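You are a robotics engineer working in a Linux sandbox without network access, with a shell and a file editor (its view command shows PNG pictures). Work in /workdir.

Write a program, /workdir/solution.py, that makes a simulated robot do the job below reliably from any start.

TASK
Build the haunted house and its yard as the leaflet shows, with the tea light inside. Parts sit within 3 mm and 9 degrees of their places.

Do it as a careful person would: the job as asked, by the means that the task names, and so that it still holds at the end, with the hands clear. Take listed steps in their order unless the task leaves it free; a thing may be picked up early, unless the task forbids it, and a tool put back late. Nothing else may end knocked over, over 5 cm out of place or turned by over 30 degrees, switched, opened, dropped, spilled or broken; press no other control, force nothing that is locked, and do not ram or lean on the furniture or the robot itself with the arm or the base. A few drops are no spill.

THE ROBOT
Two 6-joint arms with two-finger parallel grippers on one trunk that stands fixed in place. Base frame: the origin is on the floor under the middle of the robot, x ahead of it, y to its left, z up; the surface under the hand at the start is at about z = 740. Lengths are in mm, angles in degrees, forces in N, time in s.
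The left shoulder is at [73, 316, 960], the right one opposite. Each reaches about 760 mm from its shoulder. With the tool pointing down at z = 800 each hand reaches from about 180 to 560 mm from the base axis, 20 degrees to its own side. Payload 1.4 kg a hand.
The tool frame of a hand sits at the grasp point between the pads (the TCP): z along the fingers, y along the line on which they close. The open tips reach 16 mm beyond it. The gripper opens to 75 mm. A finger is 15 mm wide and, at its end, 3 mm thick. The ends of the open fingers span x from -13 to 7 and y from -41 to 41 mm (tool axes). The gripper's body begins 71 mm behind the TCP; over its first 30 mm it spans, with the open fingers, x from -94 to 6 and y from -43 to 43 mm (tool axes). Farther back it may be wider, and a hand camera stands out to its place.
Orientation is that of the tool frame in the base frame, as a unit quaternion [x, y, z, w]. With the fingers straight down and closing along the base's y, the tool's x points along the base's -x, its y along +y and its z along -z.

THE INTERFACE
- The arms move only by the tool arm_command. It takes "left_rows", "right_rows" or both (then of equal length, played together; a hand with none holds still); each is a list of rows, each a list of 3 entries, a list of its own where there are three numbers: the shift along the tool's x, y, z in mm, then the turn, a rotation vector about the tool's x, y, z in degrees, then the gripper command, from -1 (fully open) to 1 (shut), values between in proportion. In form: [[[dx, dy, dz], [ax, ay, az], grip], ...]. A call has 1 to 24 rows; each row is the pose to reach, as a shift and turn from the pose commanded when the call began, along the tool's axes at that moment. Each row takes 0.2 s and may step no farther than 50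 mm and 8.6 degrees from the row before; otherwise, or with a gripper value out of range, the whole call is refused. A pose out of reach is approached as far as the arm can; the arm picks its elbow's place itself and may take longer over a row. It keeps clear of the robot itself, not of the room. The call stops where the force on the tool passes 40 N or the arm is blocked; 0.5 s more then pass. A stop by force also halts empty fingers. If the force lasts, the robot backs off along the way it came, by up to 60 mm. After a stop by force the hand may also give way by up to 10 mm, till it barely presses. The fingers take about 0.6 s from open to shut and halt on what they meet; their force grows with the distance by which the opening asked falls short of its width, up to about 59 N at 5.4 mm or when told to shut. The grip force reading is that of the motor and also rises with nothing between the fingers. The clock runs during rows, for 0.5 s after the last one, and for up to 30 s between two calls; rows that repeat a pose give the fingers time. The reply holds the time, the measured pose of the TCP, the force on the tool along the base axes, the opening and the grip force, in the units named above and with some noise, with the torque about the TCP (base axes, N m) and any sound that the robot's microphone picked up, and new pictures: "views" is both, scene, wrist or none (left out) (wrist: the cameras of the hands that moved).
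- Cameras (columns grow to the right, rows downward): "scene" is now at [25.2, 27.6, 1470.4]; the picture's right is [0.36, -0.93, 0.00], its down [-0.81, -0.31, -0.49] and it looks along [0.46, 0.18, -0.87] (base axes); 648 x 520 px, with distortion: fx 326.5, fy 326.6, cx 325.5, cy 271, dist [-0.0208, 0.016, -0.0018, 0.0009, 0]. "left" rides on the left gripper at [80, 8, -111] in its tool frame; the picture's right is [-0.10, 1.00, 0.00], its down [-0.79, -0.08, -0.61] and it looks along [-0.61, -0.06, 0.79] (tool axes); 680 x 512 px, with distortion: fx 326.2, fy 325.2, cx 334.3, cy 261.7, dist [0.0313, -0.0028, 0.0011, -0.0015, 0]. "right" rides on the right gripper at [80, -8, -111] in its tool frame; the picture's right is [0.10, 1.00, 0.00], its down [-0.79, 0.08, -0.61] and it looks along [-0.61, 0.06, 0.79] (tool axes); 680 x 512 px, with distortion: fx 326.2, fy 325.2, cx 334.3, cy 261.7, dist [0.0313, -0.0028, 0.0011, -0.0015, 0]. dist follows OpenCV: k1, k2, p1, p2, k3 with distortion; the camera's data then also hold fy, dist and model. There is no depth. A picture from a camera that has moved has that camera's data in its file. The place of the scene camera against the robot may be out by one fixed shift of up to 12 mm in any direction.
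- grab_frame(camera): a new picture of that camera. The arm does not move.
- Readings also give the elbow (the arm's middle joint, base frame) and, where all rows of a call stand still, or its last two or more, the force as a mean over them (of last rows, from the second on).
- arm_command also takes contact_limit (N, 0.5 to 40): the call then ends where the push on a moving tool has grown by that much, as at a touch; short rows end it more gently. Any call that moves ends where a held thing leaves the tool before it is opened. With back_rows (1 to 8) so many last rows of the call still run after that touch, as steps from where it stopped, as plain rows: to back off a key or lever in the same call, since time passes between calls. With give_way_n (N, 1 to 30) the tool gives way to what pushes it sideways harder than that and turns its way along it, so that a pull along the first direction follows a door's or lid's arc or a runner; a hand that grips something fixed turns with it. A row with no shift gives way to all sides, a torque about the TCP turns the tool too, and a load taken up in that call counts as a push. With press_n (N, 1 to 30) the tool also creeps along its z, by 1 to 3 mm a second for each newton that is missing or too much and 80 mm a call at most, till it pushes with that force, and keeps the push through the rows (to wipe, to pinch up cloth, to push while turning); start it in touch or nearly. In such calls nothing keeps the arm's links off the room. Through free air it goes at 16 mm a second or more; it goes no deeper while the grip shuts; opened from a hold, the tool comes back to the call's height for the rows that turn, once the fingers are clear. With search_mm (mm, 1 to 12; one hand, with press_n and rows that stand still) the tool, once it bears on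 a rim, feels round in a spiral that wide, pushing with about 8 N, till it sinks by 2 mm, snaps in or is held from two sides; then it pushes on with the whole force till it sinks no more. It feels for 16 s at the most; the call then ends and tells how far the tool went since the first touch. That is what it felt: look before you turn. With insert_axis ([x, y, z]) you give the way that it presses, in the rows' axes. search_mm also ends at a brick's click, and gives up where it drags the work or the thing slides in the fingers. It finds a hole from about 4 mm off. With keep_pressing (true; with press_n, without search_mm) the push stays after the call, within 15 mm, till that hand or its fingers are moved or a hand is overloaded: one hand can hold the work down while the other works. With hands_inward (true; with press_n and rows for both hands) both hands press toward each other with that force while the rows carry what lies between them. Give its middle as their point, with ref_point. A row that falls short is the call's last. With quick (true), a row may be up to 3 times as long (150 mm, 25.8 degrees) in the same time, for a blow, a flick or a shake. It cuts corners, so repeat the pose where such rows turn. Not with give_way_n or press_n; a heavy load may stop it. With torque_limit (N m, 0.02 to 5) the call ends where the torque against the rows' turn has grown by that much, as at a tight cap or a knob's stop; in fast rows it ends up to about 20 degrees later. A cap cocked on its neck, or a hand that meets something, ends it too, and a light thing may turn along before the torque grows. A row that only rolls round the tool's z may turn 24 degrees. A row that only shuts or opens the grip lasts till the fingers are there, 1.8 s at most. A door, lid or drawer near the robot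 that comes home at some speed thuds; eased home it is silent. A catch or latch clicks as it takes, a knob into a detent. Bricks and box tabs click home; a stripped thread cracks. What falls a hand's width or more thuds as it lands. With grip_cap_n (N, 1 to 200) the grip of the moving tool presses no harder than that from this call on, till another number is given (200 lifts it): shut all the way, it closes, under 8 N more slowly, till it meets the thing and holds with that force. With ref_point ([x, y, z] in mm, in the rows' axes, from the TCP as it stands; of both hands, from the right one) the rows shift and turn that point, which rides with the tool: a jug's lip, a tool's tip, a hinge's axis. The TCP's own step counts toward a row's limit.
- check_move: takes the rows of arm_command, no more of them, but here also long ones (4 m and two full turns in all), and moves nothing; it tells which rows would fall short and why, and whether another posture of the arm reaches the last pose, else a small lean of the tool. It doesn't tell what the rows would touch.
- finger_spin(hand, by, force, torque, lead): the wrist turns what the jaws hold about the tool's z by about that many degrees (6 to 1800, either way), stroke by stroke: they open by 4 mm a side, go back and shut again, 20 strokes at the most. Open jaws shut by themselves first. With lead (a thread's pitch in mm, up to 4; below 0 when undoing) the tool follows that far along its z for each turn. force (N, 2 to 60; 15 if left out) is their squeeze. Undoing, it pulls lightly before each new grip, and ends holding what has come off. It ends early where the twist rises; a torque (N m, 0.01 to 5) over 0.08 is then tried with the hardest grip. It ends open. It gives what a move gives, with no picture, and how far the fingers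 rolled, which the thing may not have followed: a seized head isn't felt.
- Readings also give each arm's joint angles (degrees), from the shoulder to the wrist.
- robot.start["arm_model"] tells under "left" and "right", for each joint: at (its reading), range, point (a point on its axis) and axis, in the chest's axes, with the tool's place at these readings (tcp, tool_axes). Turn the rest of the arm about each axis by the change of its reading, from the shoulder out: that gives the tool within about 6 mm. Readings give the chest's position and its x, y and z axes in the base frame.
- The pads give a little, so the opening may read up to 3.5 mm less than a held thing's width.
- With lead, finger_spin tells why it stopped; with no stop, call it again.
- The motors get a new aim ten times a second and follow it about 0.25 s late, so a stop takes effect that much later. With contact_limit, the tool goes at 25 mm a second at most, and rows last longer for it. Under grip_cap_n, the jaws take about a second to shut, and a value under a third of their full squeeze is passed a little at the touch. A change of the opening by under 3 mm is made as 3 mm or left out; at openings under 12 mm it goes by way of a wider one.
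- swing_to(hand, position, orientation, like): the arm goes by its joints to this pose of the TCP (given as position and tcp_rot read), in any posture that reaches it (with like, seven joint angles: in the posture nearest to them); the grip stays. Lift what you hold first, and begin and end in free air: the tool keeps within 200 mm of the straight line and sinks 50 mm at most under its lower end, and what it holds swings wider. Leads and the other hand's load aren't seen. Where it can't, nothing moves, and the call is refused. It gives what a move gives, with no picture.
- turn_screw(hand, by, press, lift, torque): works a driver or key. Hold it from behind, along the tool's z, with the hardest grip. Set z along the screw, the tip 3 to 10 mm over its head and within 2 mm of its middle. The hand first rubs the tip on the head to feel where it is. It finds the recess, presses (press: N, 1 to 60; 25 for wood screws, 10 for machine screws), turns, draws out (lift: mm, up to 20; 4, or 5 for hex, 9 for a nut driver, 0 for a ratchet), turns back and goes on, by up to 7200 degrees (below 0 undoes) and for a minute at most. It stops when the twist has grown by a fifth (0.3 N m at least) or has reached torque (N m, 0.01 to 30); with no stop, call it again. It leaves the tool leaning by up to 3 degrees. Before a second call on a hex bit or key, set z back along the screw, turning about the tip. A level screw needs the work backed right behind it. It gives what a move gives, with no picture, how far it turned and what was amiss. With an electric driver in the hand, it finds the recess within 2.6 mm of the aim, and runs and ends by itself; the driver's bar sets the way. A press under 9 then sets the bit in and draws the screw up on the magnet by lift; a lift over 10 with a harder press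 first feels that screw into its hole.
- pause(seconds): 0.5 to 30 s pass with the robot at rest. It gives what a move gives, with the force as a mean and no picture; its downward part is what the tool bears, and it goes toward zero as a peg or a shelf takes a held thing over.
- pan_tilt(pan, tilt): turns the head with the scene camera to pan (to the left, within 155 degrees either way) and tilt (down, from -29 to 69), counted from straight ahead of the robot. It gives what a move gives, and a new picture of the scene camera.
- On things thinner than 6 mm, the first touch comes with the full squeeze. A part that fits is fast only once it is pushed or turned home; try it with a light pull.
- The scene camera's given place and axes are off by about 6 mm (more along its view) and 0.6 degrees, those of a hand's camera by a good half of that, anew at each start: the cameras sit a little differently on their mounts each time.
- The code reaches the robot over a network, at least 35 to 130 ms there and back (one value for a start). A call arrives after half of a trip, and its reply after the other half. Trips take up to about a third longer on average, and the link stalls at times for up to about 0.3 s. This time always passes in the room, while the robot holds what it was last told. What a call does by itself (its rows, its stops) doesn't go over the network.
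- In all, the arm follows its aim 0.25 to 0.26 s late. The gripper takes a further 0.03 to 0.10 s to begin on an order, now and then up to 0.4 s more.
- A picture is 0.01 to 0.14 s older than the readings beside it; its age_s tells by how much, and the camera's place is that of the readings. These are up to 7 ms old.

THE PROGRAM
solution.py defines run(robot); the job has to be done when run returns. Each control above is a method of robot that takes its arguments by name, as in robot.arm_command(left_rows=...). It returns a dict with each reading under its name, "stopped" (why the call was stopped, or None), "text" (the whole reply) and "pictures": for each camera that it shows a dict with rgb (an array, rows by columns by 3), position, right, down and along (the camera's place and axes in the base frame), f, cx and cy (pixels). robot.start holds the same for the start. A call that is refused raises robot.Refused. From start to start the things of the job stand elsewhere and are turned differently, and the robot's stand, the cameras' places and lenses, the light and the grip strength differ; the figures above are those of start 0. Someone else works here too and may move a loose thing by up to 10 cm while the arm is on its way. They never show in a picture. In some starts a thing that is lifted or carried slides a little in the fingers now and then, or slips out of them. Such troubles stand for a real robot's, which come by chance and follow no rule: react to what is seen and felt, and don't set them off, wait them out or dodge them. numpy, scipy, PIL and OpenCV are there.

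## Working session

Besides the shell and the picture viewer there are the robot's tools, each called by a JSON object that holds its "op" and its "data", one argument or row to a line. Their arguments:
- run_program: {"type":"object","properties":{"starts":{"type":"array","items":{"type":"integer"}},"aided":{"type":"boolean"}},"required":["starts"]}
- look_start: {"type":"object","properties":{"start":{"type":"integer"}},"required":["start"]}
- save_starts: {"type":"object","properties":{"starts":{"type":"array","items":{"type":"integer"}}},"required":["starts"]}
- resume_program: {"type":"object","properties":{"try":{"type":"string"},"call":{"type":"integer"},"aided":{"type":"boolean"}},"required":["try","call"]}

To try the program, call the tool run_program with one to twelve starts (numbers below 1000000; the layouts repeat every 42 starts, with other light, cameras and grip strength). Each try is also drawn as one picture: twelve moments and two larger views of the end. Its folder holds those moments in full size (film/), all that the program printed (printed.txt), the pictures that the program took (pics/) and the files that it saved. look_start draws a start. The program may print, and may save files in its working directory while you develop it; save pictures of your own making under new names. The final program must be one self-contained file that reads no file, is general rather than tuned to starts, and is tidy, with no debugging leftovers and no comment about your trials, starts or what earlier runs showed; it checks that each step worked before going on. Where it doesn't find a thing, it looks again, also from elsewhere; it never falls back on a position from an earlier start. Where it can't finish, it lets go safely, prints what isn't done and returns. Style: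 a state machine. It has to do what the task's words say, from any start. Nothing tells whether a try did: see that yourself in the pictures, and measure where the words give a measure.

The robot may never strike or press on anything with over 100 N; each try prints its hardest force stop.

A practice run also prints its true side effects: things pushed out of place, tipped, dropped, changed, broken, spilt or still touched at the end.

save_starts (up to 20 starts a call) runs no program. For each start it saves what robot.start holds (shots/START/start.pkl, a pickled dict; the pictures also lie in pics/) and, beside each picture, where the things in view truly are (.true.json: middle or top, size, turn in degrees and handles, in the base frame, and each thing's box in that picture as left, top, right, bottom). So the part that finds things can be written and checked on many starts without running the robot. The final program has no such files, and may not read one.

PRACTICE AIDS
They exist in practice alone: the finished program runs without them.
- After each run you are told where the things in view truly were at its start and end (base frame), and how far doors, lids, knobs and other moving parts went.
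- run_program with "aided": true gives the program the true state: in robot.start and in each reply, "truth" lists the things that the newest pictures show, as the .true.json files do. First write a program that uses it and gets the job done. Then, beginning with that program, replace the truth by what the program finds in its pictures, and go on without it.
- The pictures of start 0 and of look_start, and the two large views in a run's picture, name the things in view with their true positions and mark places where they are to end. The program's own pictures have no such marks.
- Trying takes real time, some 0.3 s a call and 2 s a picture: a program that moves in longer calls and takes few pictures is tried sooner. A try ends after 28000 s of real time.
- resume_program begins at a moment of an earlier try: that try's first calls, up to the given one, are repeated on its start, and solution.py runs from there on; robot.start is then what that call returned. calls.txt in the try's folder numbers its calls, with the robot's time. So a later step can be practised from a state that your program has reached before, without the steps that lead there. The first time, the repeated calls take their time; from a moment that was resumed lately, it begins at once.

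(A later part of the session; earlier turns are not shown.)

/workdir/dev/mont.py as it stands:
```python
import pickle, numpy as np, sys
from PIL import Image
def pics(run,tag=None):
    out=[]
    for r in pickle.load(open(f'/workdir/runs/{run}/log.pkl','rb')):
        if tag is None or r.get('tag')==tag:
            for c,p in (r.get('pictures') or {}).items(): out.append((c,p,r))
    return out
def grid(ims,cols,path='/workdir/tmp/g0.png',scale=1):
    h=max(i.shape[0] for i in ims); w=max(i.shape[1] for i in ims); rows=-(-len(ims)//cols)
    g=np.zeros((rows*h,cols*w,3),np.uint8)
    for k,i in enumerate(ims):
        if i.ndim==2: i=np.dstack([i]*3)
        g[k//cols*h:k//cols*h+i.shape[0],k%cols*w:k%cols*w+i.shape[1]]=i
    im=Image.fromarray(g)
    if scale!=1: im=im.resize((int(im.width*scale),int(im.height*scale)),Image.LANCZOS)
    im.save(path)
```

```bash
cd /workdir/dev; ./lg 022_start140 -g 'PRINT|hop|INSERT|^ARRANGE' | cut -c1-110 | head -90
```

```text
63#26 ARRANGE tea light cpu 26
96#38 ARRANGE tea light cpu 42
174#57 ARRANGE tea light cpu 99
174#57 hop left roof board right grasp 36 cost 7.0 to stop base [-55.0 -62.0]
229#71 INSERT left roof board right flat manner 0 OK 5s
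234#75 ARRANGE tea light cpu 134
257#88 ARRANGE tea light cpu 137
257#88 hop tea light right grasp 33 cost 3.5 to place
303#112 INSERT tea light right recess manner -1 OK 13s
309#116 hop left wall left grasp 10 cost 0.2 to place
359#146 INSERT left wall left slot manner 1 OK 20s
365#150 hop right wall left grasp 8 cost 0.6 to place
404#174 INSERT right wall left slot manner 1 OK 12s
410#178 hop window gable left grasp 6 cost 10.5 to place
472#217 INSERT window gable left lap manner 0 OK 25s
479#221 hop door gable left grasp 38 cost 4.2 to place
524#247 INSERT door gable left lap manner 0 OK 13s
531#251 hop ridge left grasp 21 cost 2.8 to place
561#269 INSERT ridge left lap manner 0 OK 9s
567#274 hop left roof board left grasp 18 cost 2.4 to place
581#283 PRINT pick: the left roof board is not between the fingers
585#286 hop left roof board left grasp 18 cost 4.4 to place
596#292 PRINT pick: the left roof board is not between the fingers
601#295 hop left roof board left grasp 18 cost 6.4 to place
608#301 PRINT pick: the left roof board is not between the fingers
613#304 hop left roof board left grasp 18 cost 8.4 to place
623#312 PRINT pick: the left roof board is not between the fingers
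627#315 hop left roof board right grasp 28 cost 8.1 to stop base [0.0 -62.0]
636#318 PRINT pick: the base is not where it was
646#322 hop left roof board right grasp 30 cost 8.2 to stop base [0.0 -62.0]
665#332 PRINT pick: the left roof board is not between the fingers
669#335 hop left roof board right grasp 28 cost 10.1 to stop base [0.0 -62.0]
681#344 PRINT pick: the left roof board is not between the fingers
685#347 hop left roof board right grasp 30 cost 10.2 to stop base [0.0 -62.0]
697#356 PRINT pick: the left roof board is not between the fingers
702#359 hop right roof board right grasp 9 cost 0.5 to place
741#381 INSERT right roof board right pegs manner -1 FAIL 14s
762#398 INSERT right roof board right pegs manner -1 FAIL 17s
779#411 INSERT right roof board right pegs manner -1 OK 12s
785#416 hop bat left grasp 40 cost 2.2 to place
820#435 INSERT bat left lap manner 0 OK 9s
826#439 hop forked tree left grasp 10 cost 5.3 to stop base [70.0 -96.0]
838#446 PRINT pick: the forked tree is not between the fingers
844#449 hop forked tree left grasp 40 cost 5.5 to stop base [70.0 -96.0]
854#458 PRINT pick: the forked tree is not between the fingers
860#461 hop forked tree left grasp 8 cost 5.5 to stop base [70.0 -96.0]
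871#469 PRINT pick: the forked tree is not between the fingers
876#472 hop forked tree left grasp 70 cost 5.7 to stop base [70.0 -96.0]
926#504 INSERT forked tree left slot manner -1 FAIL 17s
953#531 INSERT forked tree left slot manner -1 FAIL 20s
982#559 INSERT forked tree left slot manner -1 FAIL 21s
985#561 PRINT fit: the forked tree does not go in
1028#591 INSERT forked tree left slot manner -1 FAIL 20s
1060#620 INSERT forked tree left slot manner -1 FAIL 22s
1088#647 INSERT forked tree left slot manner -1 FAIL 20s
1092#649 PRINT fit: the forked tree does not go in
1108#655 PRINT Not done: left roof board, forked tree, tall tree, left gravestone, right gravestone, pumpkin, 
```

```bash
cd /workdir/dev; ./lg 022_start159 -g 'PRINT|hop|^ARRANGE' | cut -c1-110 | head -60; ./lg 022_start159 0 120 -a -g '^at (base|right rack|left roof|right roof)' | tail -8
```

```text
50#26 ARRANGE tea light cpu 15
96#38 ARRANGE tea light cpu 49
96#38 hop tea light right grasp 23 cost 3.5 to place
178#68 hop left wall left grasp 14 cost 0.0 to place
226#94 hop right wall left grasp 12 cost 0.0 to place
270#119 hop window gable left grasp 40 cost 3.4 to place
315#146 hop door gable left grasp 44 cost 3.6 to place
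367#177 hop ridge left grasp 17 cost 1.7 to place
399#200 PRINT plan: no way to move the left roof board
399#200 ARRANGE left roof board cpu 118
399#200 PRINT plan: no way to move the left roof board
399#200 ARRANGE left roof board cpu 134
399#200 PRINT plan: no way to move the left roof board
399#200 ARRANGE left roof board cpu 155
399#200 PRINT plan: no way to move the left roof board
399#200 ARRANGE left roof board cpu 171
399#200 PRINT plan: no way to move the left roof board
399#200 ARRANGE left roof board cpu 189
399#200 PRINT plan: no way to move the left roof board
399#200 ARRANGE left roof board cpu 205
399#200 PRINT plan: no way to move the left roof board
399#200 ARRANGE left roof board cpu 225
399#200 PRINT plan: no way to move the left roof board
399#200 ARRANGE left roof board cpu 242
399#200 PRINT plan: no way to move the right roof board
399#200 ARRANGE right roof board cpu 257
458#216 ARRANGE right roof board cpu 276
458#216 PRINT plan: no way to move the right roof board
458#216 ARRANGE right roof board cpu 284
458#216 PRINT plan: no way to move the right roof board
458#216 ARRANGE right roof board cpu 294
458#216 PRINT plan: no way to move the right roof board
458#216 ARRANGE right roof board cpu 303
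458#216 PRINT plan: no way to move the right roof board
458#216 ARRANGE right roof board cpu 312
458#216 PRINT plan: no way to move the right roof board
458#216 ARRANGE right roof board cpu 321
458#216 PRINT plan: no way to move the right roof board
458#216 ARRANGE right roof board cpu 331
458#216 PRINT plan: no way to move the right roof board
458#216 ARRANGE right roof board cpu 339
458#216 hop bat left grasp 42 cost 1.6 to place
521#237 hop forked tree left grasp 14 cost 5.6 to stop base [22.0 -58.0]
602#291 PRINT fit: the forked tree does not go in
668#338 PRINT fit: the forked tree does not go in
729#384 PRINT fit: the forked tree does not go in
801#438 PRINT fit: the forked tree does not go in
867#483 PRINT fit: the forked tree does not go in
930#526 PRINT fit: the forked tree does not go in
998#572 PRINT fit: the forked tree does not go in
1070#624 PRINT fit: the forked tree does not go in
1088#630 PRINT Not done: left roof board, right roof board, forked tree, tall tree, left gravestone, right gra
96#38 at base [431.6 8.1 752.0] yaw -81.3 tilt 0.0
96#38 at right rack [495.1 -270.1 752.1] yaw -89.8 tilt 0.0
96#38 at left roof board [450.7 -325.2 752.1] yaw -103.8 tilt 0.4
96#38 at right roof board [451.5 -325.0 752.0] yaw -103.5 tilt 0.0
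96#38 at base [431.6 8.1 752.0] yaw -81.3 tilt 0.0
96#38 at right rack [495.1 -270.1 752.1] yaw -89.8 tilt 0.0
96#38 at left roof board [450.7 -325.2 752.1] yaw -103.8 tilt 0.4
96#38 at right roof board [451.5 -325.0 752.0] yaw -103.5 tilt 0.0
```

```bash
cd /workdir/dev; ./lg 022_start159 0 38 -a -g '^at (left roof|right roof)|roof board: |SURVEY|CALIB' | cut -c1-150; ls /workdir/runs/022_start159 | grep -v '^fit_\|^ck_'; ls /workdir/shots | head -50 | tr '\n' ' '; cat show.py
```

```text
0#0 SURVEY tea light cpu 0
5#3 (s left roof board: sh 0.72 am 53 su 3 d [1.8 -3.0 0.8 -5.9 -1.2 2.3])
5#3 (s left roof board: sh 0.81 am 59 su 1 d [-3.2 4.3 0.9 2.9 0.9 1.6])
5#3 (s left roof board: sh 0.78 am 56 su 1 d [-3.1 -0.5 -0.1 -0.2 -0.8 -7.9])
5#3 (s left roof board: sh 0.87 am 63 su 1 d [2.0 2.0 -0.3 0.3 0.5 -7.8])
5#3 (s left roof board: sh 0.75 am 44 su 21 d [5.4 41.9 -3.3 -0.7 -0.1 -7.7])
5#3 (s left roof board: sh 0.85 am 51 su 21 d [-6.7 -40.8 -3.3 0.4 0.1 -7.8])
5#3 (s left roof board: sh 0.46 am 35 su 1 d [-4.4 -0.6 0.3 -1.6 -0.6 4.1])
5#3 (s left roof board: sh 0.48 am 36 su 1 d [2.0 0.5 -0.4 1.9 -1.9 2.4])
5#3 s left roof board: ok sh 0.87 am 63 su 1 d [2.0 2.0 -0.3 0.3 0.5 -7.8]
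5#3 (s right roof board: sh 0.71 am 52 su 2 d [1.7 -2.9 0.8 -5.8 -1.2 2.3])
5#3 (s right roof board: sh 0.75 am 55 su 2 d [-3.2 3.0 1.0 4.9 0.6 2.4])
5#3 (s right roof board: sh 0.42 am 23 su 1 d [-4.4 -0.1 0.3 -0.7 -0.5 3.7])
5#3 (s right roof board: sh 0.85 am 43 su 30 d [-0.9 50.6 2.6 -0.8 0.4 4.0])
5#3 s right roof board: ok sh 0.85 am 43 su 30 d [-0.9 50.6 2.6 -0.8 0.4 4.0]
5#3 at left roof board [463.0 -319.6 751.7] yaw -103.7 tilt 0.6
5#3 at right roof board [461.2 -318.4 754.1] yaw -103.9 tilt 0.9
5#3 CALIBRATE tea light cpu 7
43#22 (r left roof board: sh 0.96 am 52 su 0 d [-0.6 -0.7 -0.0 -0.1 -0.2 -0.4])
43#22 (r left roof board: sh 0.76 am 63 su 3 d [-2.2 -1.3 -2.7 2.3 -6.3 2.6])
43#22 r left roof board: ok sh 0.96 am 52 su 0 d [-0.6 -0.7 -0.0 -0.1 -0.2 -0.4]
43#22 (r left roof board: sh 0.96 am 39 su 0 d [0.1 0.1 0.1 0.1 -0.3 -0.1])
43#22 r left roof board: ok sh 0.96 am 39 su 0 d [0.1 0.1 0.1 0.1 -0.3 -0.1]
46#24 (r right roof board: sh 0.92 am 51 su 1 d [-0.5 3.0 -2.4 1.5 0.1 0.1])
46#24 (r right roof board: sh 0.69 am 65 su 2 d [-3.1 -0.7 1.1 3.6 -5.2 1.5])
46#24 r right roof board: ok sh 0.92 am 51 su 1 d [-0.5 3.0 -2.4 1.5 0.1 0.1]
50#26 at left roof board [450.7 -325.2 752.2] yaw -103.8 tilt 0.3
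50#26 at right roof board [451.5 -325.0 752.0] yaw -103.5 tilt 0.0
96#38 at left roof board [450.7 -325.2 752.1] yaw -103.8 tilt 0.4
96#38 at right roof board [451.5 -325.0 752.0] yaw -103.5 tilt 0.0
96#38 CALIBRATE tea light cpu 49
96#38 at left roof board [450.7 -325.2 752.1] yaw -103.8 tilt 0.4
96#38 at right roof board [451.5 -325.0 752.0] yaw -103.5 tilt 0.0
96#38 at left roof board [450.7 -325.2 752.1] yaw -103.8 tilt 0.4
96#38 at right roof board [451.5 -325.0 752.0] yaw -103.5 tilt 0.0
calls.pkl
calls.txt
film
film.png
log.txt
pics
printed.txt
solution.py
0 1 10 11 12 13 14 15 16 17 18 19 2 20 21 22 23 24 25 26 27 28 29 3 30 31 32 33 34 35 36 37 38 39 4 40 41 42 43 5 6 7 8 9 """show.py RUN_DIR_PREFIX n[:x,y,w] ... : the program's pictures with the fitted edges"""
import sys,cv2,glob,pickle,re,numpy as np
from mont import grid
run=sorted(glob.glob(f'/workdir/runs/{sys.argv[1]}'))[-1]
calls=[l.split() for l in open(run+'/calls.txt')]
pics=sorted(glob.glob(run+'/pics/*.png'))
ims=[]
for a in sys.argv[2:]:
    if '=' in a: continue
    n,*crop=a.split(':'); n=int(n)
    try: cam,marks=pickle.load(open(f'{run}/fit_{n:04d}.pkl','rb'))
    except FileNotFoundError: marks=[]
    f=[p for p in pics if not p.split('/')[-1].startswith('000')][[int(c[0]) for c in calls if c[-1] in('grab_frame','pan_tilt')].index(n)]
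    im=cv2.imread(f)[...,::-1]
    if crop and crop[0]=='a' or (crop and crop[0][0].isalpha()):
        P=np.concatenate([m[0] for m in marks if crop[0]=='a' or crop[0] in m[2]]); c=(P.min(0)+P.max(0))/2; w=int(max(np.ptp(P[:,0]),np.ptp(P[:,1])*4/3)*1.3+70); x,y=int(c[0]-w/2),int(c[1]-w*3/8)
    elif crop: x,y,w=map(int,crop[0].split(','))
    else: x,y,w=0,0,680
    k=720/w; im=cv2.warpAffine(im,np.array([[k,0,-x*k+(k-1)/2],[0,k,-y*k+(k-1)/2]]),(720,540),flags=cv2.INTER_CUBIC)
    if 'plain=1' not in sys.argv:
      for px,ok,label in marks:
        for u,v in ((px-(x,y))*k+(k-1)/2).round().astype(int):
            if 0<=u<719 and 0<=v<539: im[v:v+2-(k<1.5),u:u+2-(k<1.5)]=(0,255,0) if ok else (255,0,0)
    cv2.putText(im,str(n),(5,20),0,0.7,(255,255,0),2); ims.append(im)
grid(ims,2 if 1<len(ims)<5 else min(3,len(ims)),scale=1 if len(ims)<5 else 0.72)
```

```bash
cd /workdir/dev; python3 show.py 022_start159 3 3:380,150,240 && cat /workdir/shots/33/*.true.json 2>/dev/null | head -c 0; ls /workdir/shots/33; python3 - <<'E'
import json,glob
f=glob.glob('/workdir/shots/33/**/*scene*.true.json',recursive=True)[0]
d=json.load(open(f))
for x in (d if isinstance(d,list) else d.get('things',d)):
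    if any(k in x['name'] for k in ('roof','tea','rack','base')): print(x['name'],x.get('centre'),x.get('yaw'),x.get('tilt'))
E
```

```text
pics
start.pkl
yard base [488.0, 5.0, 746.0] -91.0 0
roof board [401.0, -176.0, 763.0] -96.0 0
```

View /workdir/tmp/g0.png

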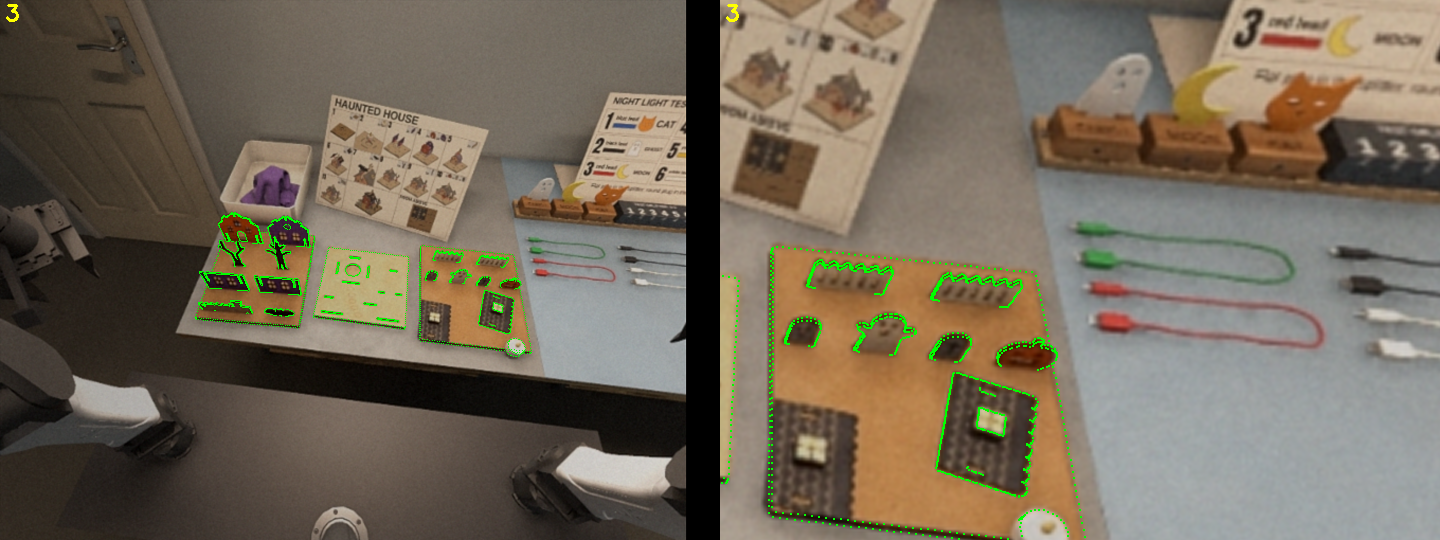

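```bash
cd /workdir/dev; ./lg 022_start140 57 112 -a -f -g '^at (base|left roof)|roof board: |hop|^[A-Z]+ ' | grep -v '^[0-9#]* (' | cut -c1-130 | head -60; grep -n grab /workdir/runs/022_start140/calls.txt | awk '{print $1}' | cut -d: -f2 | tr '\n' ' ' | cut -c1-600
```

```text
174#57 at base [589.4 -44.2 751.7] yaw -89.5 tilt 0.0
174#57 at left roof board [374.3 -196.3 753.8] yaw 153.3 tilt 0.6
174#57 ARRANGE tea light cpu 99
174#57 hop left roof board right grasp 36 cost 7.0 to stop base [-55.0 -62.0]
174#57 at base [589.4 -44.2 751.7] yaw -89.5 tilt 0.0
174#57 at left roof board [374.3 -196.3 753.8] yaw 153.3 tilt 0.6
174#57 PICK tea light cpu 128
210#59 r left roof board: ok sh 0.82 am 205 su 7 d [-0.1 0.5 -0.5 0.5 0.1 0.2]
212#61 r left roof board: ok sh 0.81 am 214 su 3 d [-0.3 -0.1 -0.2 0.1 0.0 0.0]
216#63 CARRY tea light cpu 129
218#64 FIT tea light cpu 129
224#66 l left roof board: ok sh 0.64 am 99 su 1 d [0.7 -0.5 -0.5 0.0 -0.1 -0.2]
224#67 r left roof board: ok sh 0.63 am 166 su 3 d [0.1 0.3 0.1 0.0 0.0 0.3]
229#71 l left roof board: ok sh 0.78 am 127 su 0 d [0.2 -0.1 -0.0 -0.0 -0.2 -0.1]
229#71 r left roof board: ok sh 0.76 am 198 su 1 d [-0.1 0.1 0.0 0.0 0.2 0.1]
229#71 GLANCE press_home left roof board aim [0.0 -0.0] read [0.0 2.1 0.3] seen [0.1 2.1 0.4] state [0.1 2.1 0.4 0.4 0.1 -0.1]
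229#71 INSERT left roof board right flat manner 0 OK 5s
234#74 CHECK tea light cpu 133
234#75 l left roof board: ok sh 0.80 am 168 su 0 d [1.0 -0.4 0.5 0.0 -0.2 0.0]
234#75 l left roof board: ok sh 0.80 am 168 su 0 d [0.6 -0.1 0.2 0.1 -0.1 0.0]
234#75 ARRANGE tea light cpu 134
257#88 at base [473.7 -43.0 752.0] yaw -78.7 tilt 0.0
257#88 at left roof board [402.3 -3.2 752.1] yaw -168.9 tilt 0.1
257#88 CALIBRATE tea light cpu 137
257#88 at base [473.7 -43.0 752.0] yaw -78.7 tilt 0.0
257#88 at left roof board [402.3 -3.2 752.1] yaw -168.9 tilt 0.1
257#88 ARRANGE tea light cpu 137
257#88 at base [473.7 -43.0 752.0] yaw -78.7 tilt 0.0
257#88 at left roof board [402.3 -3.2 752.1] yaw -168.9 tilt 0.1
257#88 PLAN tea light cpu 140
257#88 hop tea light right grasp 33 cost 3.5 to place
257#88 PICK tea light cpu 141
275#96 CARRY tea light cpu 142
284#98 FIT tea light cpu 143
297#108 GLANCE land tea light aim [0.0 -2.2] read [1.4 -1.2 -2.1] seen [0.7 0.6 -3.0] state [0.7 -0.8 8.0 9.1 -0.4 0.0]
303#112 GLANCE press_home tea light aim [0.0 -2.2] read [0.2 0.2 -8.8] seen [-0.5 1.2 -8.3] state [-0.6 -1.2 -0.2 0.5 0.1 0.4]
303#112 INSERT tea light right recess manner -1 OK 13s
3 5 7 9 11 13 16 18 20 22 24 26 28 30 38 40 42 51 53 55 57 59 61 66 67 70 71 75 78 80 88 90 92 100 101 107 108 111 112 116 118 120 128 129 134 135 141 142 145 146 150 152 154 160 162 163 169 170 173 174 178 180 182 193 194 205 206 216 217 221 223 225 235 236 246 247 251 253 255 260 261 268 269 273 274 276 278 289 291 297 299 306 308 318 322 325 327 337 339 349 351 361 363 370 371 374 375 377 378 380 381 384 385 391 392 394 395 397 398 401 402 406 407 410 411 415 416 418 420 427 428 434 435 439 441 443 451 453 463 465 474 476 484 485 487 488 491 492 495 496 499 500 503 504 507 508 510 511 514 5
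```

```bash
cd /workdir/dev; python3 show.py 022_start140 78 88 100 276; ./lg 022_start140 75 112 -m -F | cut -c1-120 | head -30;  ./lg 022_start140 88 290 -g '^l left roof|^r left roof|. base: ' | cut -c1-100 | head -0
```

```text
234#75 offset left roof board [1.2 0.2]
234#75 ARRANGE tea light cpu 134
239#76 r travel<parkx15 w 34.9 F [2.2 -0.4 1.8]
242#77 l travel<gox13 w 75.0 F [-3.7 1.7 0.0]
245#79 l slide<take_holdx8 w 75.0 F [-10.0 4.4 0.4]
246#81 l slide<settlex2 w 75.0 F [-2.9 0.9 -0.7]
247#82 l slide<settlex2 w 75.0 F [4.6 -2.4 -1.9]
249#83 l jaws<take_holdx2 w 58.6 F [4.2 -2.3 0.4]
252#84 l drag<arrangex13 w 58.6 F [4.6 -3.3 0.1]
253#85 l relax<let_gox2 w 58.6 F [-0.4 -0.6 0.2]
254#86 l jaws<let_gox2 w 69.6 F [1.9 -0.1 0.0]
257#87 l slide<withdrawx8 w 69.6 F [0.2 0.5 0.3]
257#88 CALIBRATE tea light cpu 137
257#88 ARRANGE tea light cpu 137
257#88 PLAN tea light cpu 140
257#88 hop tea light right grasp 33 cost 3.5 to place
257#88 PICK tea light cpu 141
266#89 r travel<gox16 w 55.0 F [0.6 -0.6 0.3]
266#90 r fingers: NO sh 0.45 am 40 su 0 d [0.0 -0.0 0.0 0.0 0.0 -0.0]
269#91 r slide<take_holdx6 w 55.0 F [-0.9 -0.3 1.6]
269#92 r fingers: NO sh 0.48 am 43 su 0 d [0.0 -0.0 0.0 0.0 0.0 -0.0]
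270#93 r slide<settlex2 w 55.0 F [-4.3 4.0 1.5]
271#94 r slide<settlex2 w 55.0 F [-4.2 3.5 0.8]
273#95 r jaws<take_holdx2 w 36.1 F [0.5 -1.1 -0.1]
275#96 r slide<draw_outx4 w 36.1 F [0.4 -0.1 -1.2]
275#96 drawn tea light True shortfall -0.2
275#96 CARRY tea light cpu 142
278#97 l travel<parkx14 w 69.6 F [1.5 0.1 -0.7]
284#98 r travel<gox23 w 36.1 F [0.6 0.2 -0.4]
284#98 FIT tea light cpu 143Exception ignored on flushing sys.stdout:
BrokenPipeError: [Errno 32] Broken pipe
```

View /workdir/tmp/g0.png

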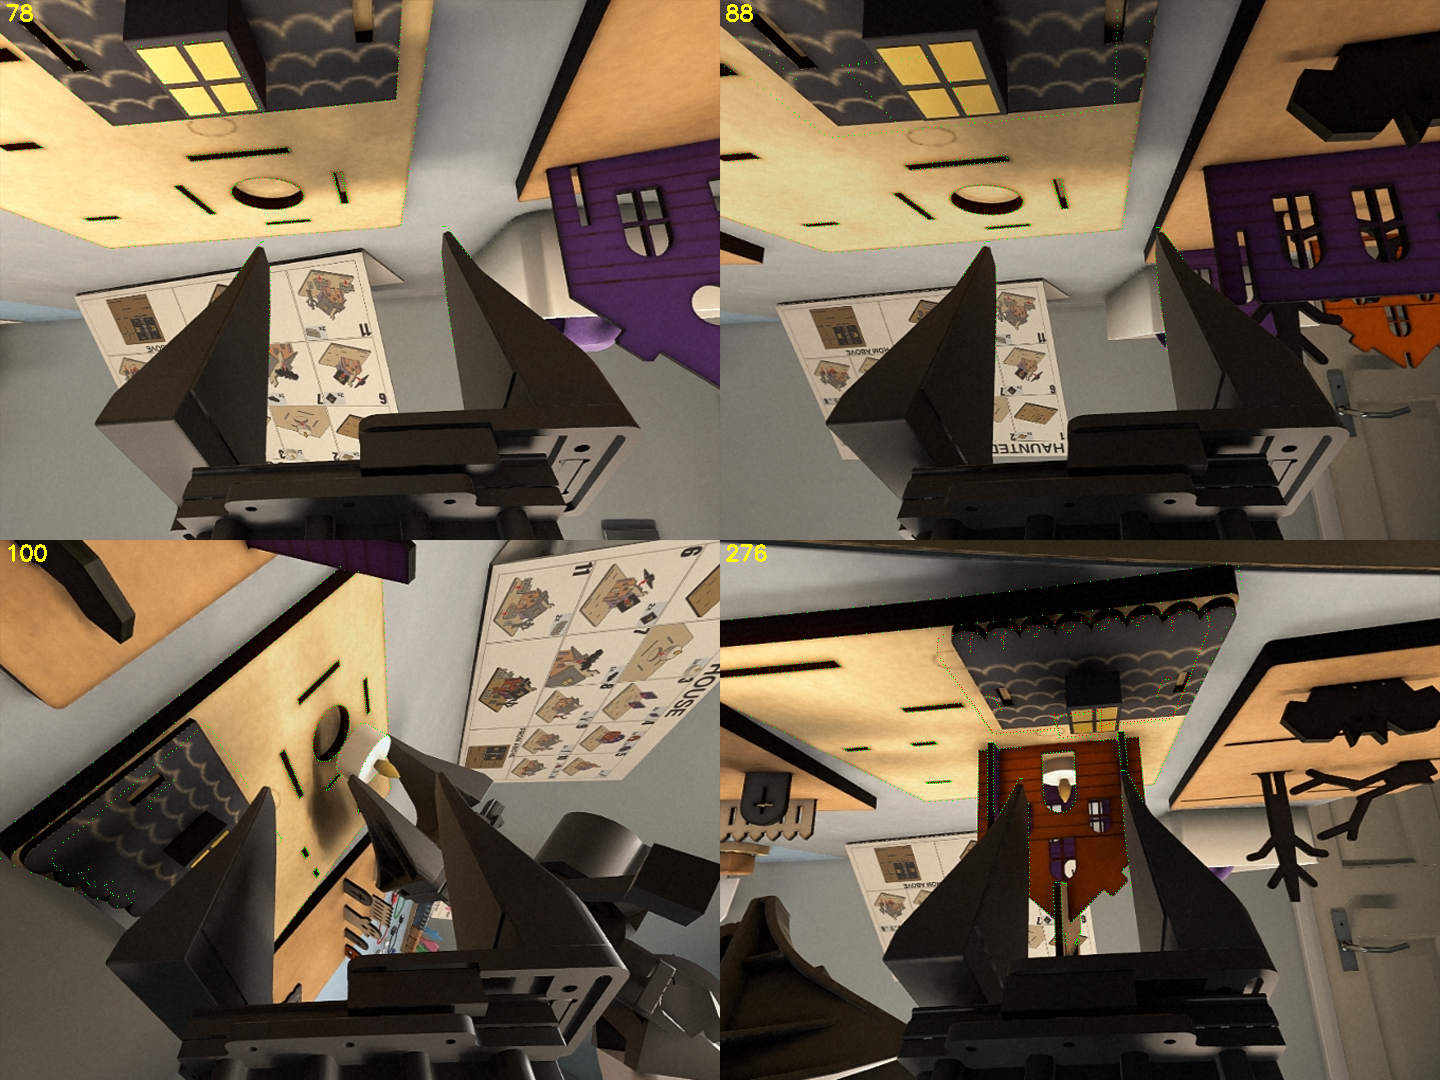

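```bash
cd /workdir/dev; ./lg 022_start140 439 490 -m -f | cut -c1-125 | grep -v 'travel\|settle' | head -60; python3 show.py 022_start140 443 476 484:forked 485:forked
```

```text
826#439 r base: ok sh 0.65 am 732 su 0 d [-0.1 0.2 0.0 0.0 -0.0 -0.0]
826#439 r bat: ok sh 0.85 am 90 su 0 d [-0.0 0.2 -0.7 -0.1 -0.3 -1.1]
826#439 offset bat [0.8 1.1]
826#439 r bat: ok sh 0.86 am 91 su 2 d [-0.1 -0.3 -0.3 0.3 0.0 -0.1]
826#439 PLAN forked tree cpu 253
826#439 hop forked tree left grasp 10 cost 5.3 to stop base [70.0 -96.0]
826#439 PICK forked tree cpu 254
830#441 l left rack: ok sh 0.71 am 285 su 10 d [0.2 -0.6 1.0 0.0 -0.0 -0.2]
830#441 l forked tree: NO sh 0.43 am 60 su 4 d [-0.3 0.5 -0.1 -0.1 0.0 0.0]
834#442 l slide<take_holdx9 w 21.4
834#443 l left rack: ok sh 0.69 am 275 su 5 d [-0.3 -0.4 0.4 -0.1 0.1 -0.1]
834#443 l forked tree: NO sh 0.31 am 53 su 3 d [0.0 0.5 -0.0 0.0 -0.0 -0.0]
838#446 l jaws<take_holdx2 w 0.0
838#446 PRINT pick: the forked tree is not between the fingers
838#446 RECOVER forked tree cpu 256
839#447 l relax<let_gox2 w 0.0
840#448 l jaws<let_gox2 w 13.9
844#449 l slide<withdrawx13 w 13.9
844#449 CALIBRATE forked tree cpu 256
844#449 PLAN forked tree cpu 256
844#449 hop forked tree left grasp 40 cost 5.5 to stop base [70.0 -96.0]
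844#449 PICK forked tree cpu 257
846#451 l left rack: ok sh 0.69 am 282 su 2 d [0.0 -0.2 0.4 -0.0 0.0 -0.0]
846#451 l forked tree: NO sh 0.38 am 53 su 2 d [-0.0 0.5 -0.0 -0.0 0.0 0.0]
848#452 l slide<take_holdx8 w 21.0
848#453 l left rack: ok sh 0.68 am 281 su 4 d [-0.3 -0.5 0.3 -0.1 0.1 -0.1]
848#453 l forked tree: NO sh 0.30 am 55 su 3 d [0.0 0.6 -0.0 -0.0 -0.0 -0.0]
854#458 l jaws<take_holdx2 w 0.0
854#458 PRINT pick: the forked tree is not between the fingers
854#458 RECOVER forked tree cpu 258
856#459 l relax<let_gox2 w 0.0
857#460 l jaws<let_gox2 w 13.9
860#461 l slide<withdrawx11 w 13.9
860#461 CALIBRATE forked tree cpu 259
860#461 PLAN forked tree cpu 259
860#461 hop forked tree left grasp 8 cost 5.5 to stop base [70.0 -96.0]
860#461 PICK forked tree cpu 259
862#463 l left rack: ok sh 0.65 am 263 su 3 d [-0.2 -0.5 0.5 -0.0 0.0 -0.1]
862#463 l forked tree: NO sh 0.37 am 54 su 5 d [-0.0 0.7 -0.0 -0.0 -0.0 0.0]
866#464 l slide<take_holdx10 w 21.0
866#465 l left rack: ok sh 0.66 am 276 su 6 d [-0.5 -0.7 0.4 -0.0 0.0 -0.1]
866#465 l forked tree: NO sh 0.20 am 38 su 5 d [-0.0 0.8 -0.1 0.0 -0.0 -0.0]
871#469 l jaws<take_holdx2 w 0.0
871#469 PRINT pick: the forked tree is not between the fingers
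871#469 RECOVER forked tree cpu 261
872#470 l relax<let_gox2 w 0.0
873#471 l jaws<let_gox2 w 13.9
876#472 l slide<withdrawx13 w 13.9
876#472 CALIBRATE forked tree cpu 262
876#472 PLAN forked tree cpu 262
876#472 hop forked tree left grasp 70 cost 5.7 to stop base [70.0 -96.0]
876#472 PICK forked tree cpu 262
879#474 l left rack: ok sh 0.69 am 285 su 2 d [-0.4 -0.7 0.1 -0.1 0.1 -0.0]
879#474 l forked tree: NO sh 0.38 am 52 su 3 d [-0.0 0.6 -0.0 -0.0 0.0 0.0]
882#475 l slide<take_holdx10 w 21.0
882#476 l left rack: ok sh 0.72 am 279 su 2 d [0.1 -0.3 0.3 -0.0 0.0 -0.1]
882#476 l forked tree: NO sh 0.24 am 40 su 5 d [0.0 0.8 -0.1 0.0 -0.0 -0.1]
885#478 l jaws<take_holdx2 w 2.7
887#479 l slide<draw_outx5 w 2.7
887#479 drawn forked tree True shortfall 0.3
```

View /workdir/tmp/g0.png

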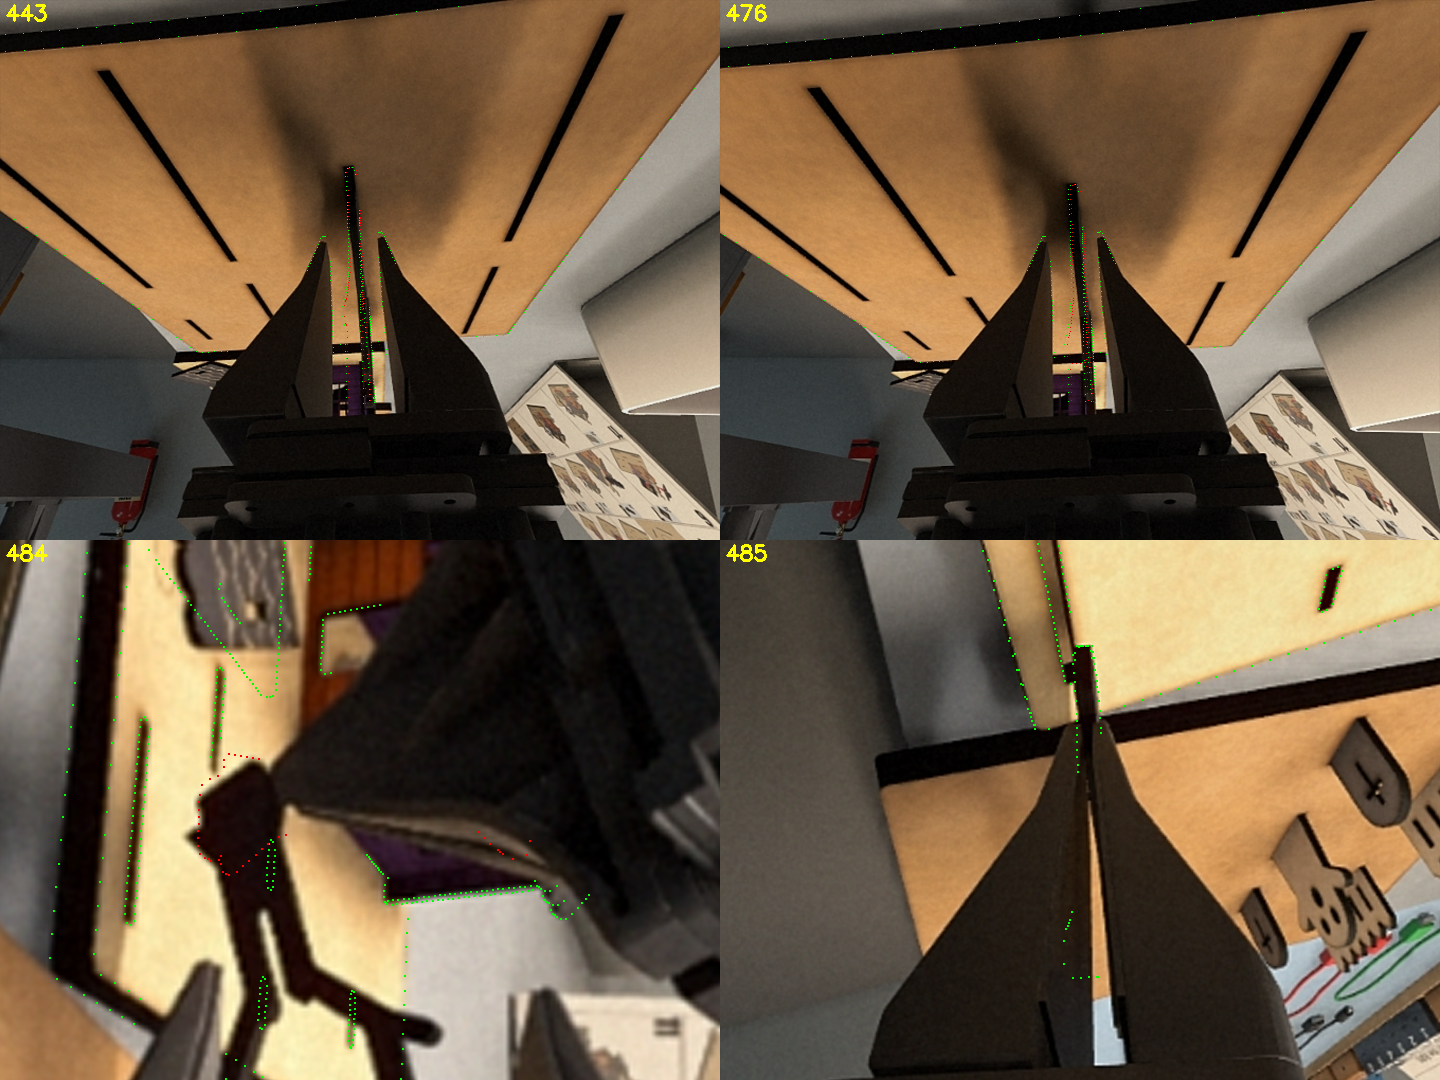

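```bash
cd /workdir/dev; ./lg 022_start140 24 57 -m -f -F -a | grep -v 'fingers\|at right\|at tea\|at left roof\|travel' | cut -c1-125 | head -60; python3 show.py 022_start140 30 38 42 51
```

```text
51#24 r right rack: ok sh 0.84 am 243 su 3 d [0.4 -0.4 0.1 -0.1 -0.2 0.1]
51#24 r right roof board: ok sh 0.73 am 229 su 0 d [0.3 -0.9 2.6 0.6 0.4 -0.2]
51#24 r right roof board: ok sh 0.73 am 229 su 4 d [-0.1 -0.0 2.9 0.5 0.5 0.0]
63#26 r base: ok sh 1.00 am 91 su 1 d [0.5 0.3 -1.2 -0.1 -0.1 -0.1]
63#26 r right rack: ok sh 0.77 am 108 su 5 d [-0.8 1.0 -0.1 0.0 -0.1 0.1]
63#26 r tea light: ok sh 0.99 am 76 su 1 d [-2.7 2.0 1.3 -0.6 -0.3 -0.0]
63#26 r tea light: ok sh 0.99 am 76 su 1 d [0.0 0.0 1.7 -0.6 -0.2 0.0]
63#26 at base [589.9 -44.2 751.8] yaw -89.6 tilt 0.0
63#26 at left rack [548.0 229.5 752.1] yaw -88.7 tilt 0.1
63#26 ARRANGE tea light cpu 26
82#28 l left rack: ok sh 0.87 am 1009 su 9 d [-0.9 -1.9 1.7 -0.2 0.2 0.0]
82#28 l forked tree: ok sh 0.74 am 96 su 0 d [0.3 0.1 0.2 0.1 -0.0 0.0]
85#29 l slide<take_holdx7 w 20.8 F [-12.4 -1.2 0.8]
85#30 l left rack: ok sh 0.85 am 1159 su 2 d [-0.4 -0.5 -0.6 -0.0 0.1 0.0]
85#30 l forked tree: ok sh 0.70 am 125 su 0 d [0.1 -0.0 -0.1 0.0 -0.0 0.1]
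86#31 l slide<settlex2 w 20.8 F [-7.8 -0.8 0.0]
88#32 l slide<settlex2 w 20.8 F [1.2 0.4 -0.7]
89#33 l jaws<take_holdx2 w 3.1 F [5.9 0.1 -0.3]
91#34 l drag<arrangex7 w 3.1 F [6.1 -1.0 3.5]
92#35 l relax<let_gox2 w 3.1 F [-3.2 -0.3 -0.1]
93#36 l jaws<let_gox2 w 13.2 F [-1.6 -0.8 -0.2]
96#37 l slide<withdrawx10 w 13.2 F [0.1 0.0 -2.1]
96#38 l left rack: ok sh 0.79 am 887 su 3 d [0.3 0.7 0.9 0.0 0.1 -1.0]
96#38 l forked tree: NO sh 0.11 am 14 su 3 d [0.1 -0.8 0.0 0.1 -0.0 0.1]
96#38 at base [589.6 -44.0 751.8] yaw -89.5 tilt 0.0
96#38 at left rack [501.3 243.7 752.0] yaw -79.0 tilt 0.0
96#38 CALIBRATE tea light cpu 42
96#38 at base [589.6 -44.0 751.8] yaw -89.5 tilt 0.0
96#38 at left rack [501.3 243.7 752.0] yaw -79.0 tilt 0.0
96#38 ARRANGE tea light cpu 42
130#40 r right rack: ok sh 0.91 am 490 su 2 d [0.3 -0.2 0.4 -0.0 -0.1 -0.1]
130#40 r right gravestone: ok sh 0.93 am 51 su 0 d [-0.4 -0.0 -0.0 0.1 0.0 -0.0]
132#41 r slide<take_holdx6 w 20.8 F [3.0 -1.2 1.2]
132#42 r right rack: ok sh 0.88 am 489 su 2 d [0.2 -0.4 -0.4 -0.0 -0.0 -0.1]
132#42 r right gravestone: ok sh 0.86 am 57 su 0 d [0.0 -0.1 -0.2 -0.0 -0.0 -0.0]
134#43 r slide<settlex2 w 20.8 F [-4.6 1.0 -0.1]
135#44 r slide<settlex2 w 20.8 F [-5.3 0.5 0.8]
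136#45 r slide<settlex2 w 20.8 F [-3.7 0.6 0.6]
137#46 r jaws<take_holdx2 w 3.0 F [0.8 -0.2 1.0]
138#47 r drag<arrangex5 w 3.0 F [2.6 0.1 2.9]
139#48 r relax<let_gox2 w 3.0 F [-7.1 0.7 0.8]
141#49 r jaws<let_gox2 w 13.0 F [-1.7 0.4 0.4]
143#50 r slide<withdrawx7 w 13.0 F [-0.3 -0.2 -1.2]
143#51 r right rack: ok sh 0.89 am 473 su 2 d [-0.9 1.6 0.4 0.1 -0.0 -1.0]
143#51 r right gravestone: ok sh 0.96 am 44 su 4 d [0.8 -0.3 0.2 -0.1 0.1 0.1]
143#51 at base [589.5 -44.0 751.8] yaw -89.5 tilt 0.0
143#51 at left rack [501.3 243.7 752.0] yaw -79.0 tilt 0.0
143#51 CALIBRATE tea light cpu 72
145#53 r base: ok sh 1.00 am 22 su 1 d [0.4 0.6 -0.0 0.1 -0.0 -0.0]
145#53 r right rack: ok sh 0.85 am 245 su 3 d [-0.9 0.3 0.1 -0.0 0.0 -0.1]
145#53 r left roof board: ok sh 0.64 am 202 su 1 d [-2.6 -4.0 2.0 -0.5 -0.1 -1.2]
145#53 r left roof board: ok sh 0.66 am 213 su 3 d [0.0 -0.0 2.3 -0.6 -0.1 0.0]
159#55 r right rack: ok sh 0.76 am 187 su 3 d [0.3 -0.6 0.4 -0.2 0.0 0.0]
159#55 r right roof board: ok sh 0.67 am 185 su 1 d [3.1 -0.6 1.4 0.4 0.1 -1.0]
159#55 r right roof board: ok sh 0.67 am 186 su 2 d [-0.1 -0.0 1.8 0.4 0.2 -0.0]
174#57 r right rack: ok sh 0.78 am 174 su 5 d [-1.2 -1.3 0.0 -0.2 0.2 0.2]
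174#57 r tea light: ok sh 1.00 am 80 su 0 d [-0.2 2.5 0.2 -1.8 0.3 -0.0]
174#57 r tea light: ok sh 1.00 am 80 su 1 d [0.0 0.1 0.7 -1.7 0.2 0.0]
174#57 at base [589.4 -44.2 751.7] yaw -89.5 tilt 0.0
174#57 at left rack [501.3 243.5 752.0] yaw -79.0 tilt 0.0
```

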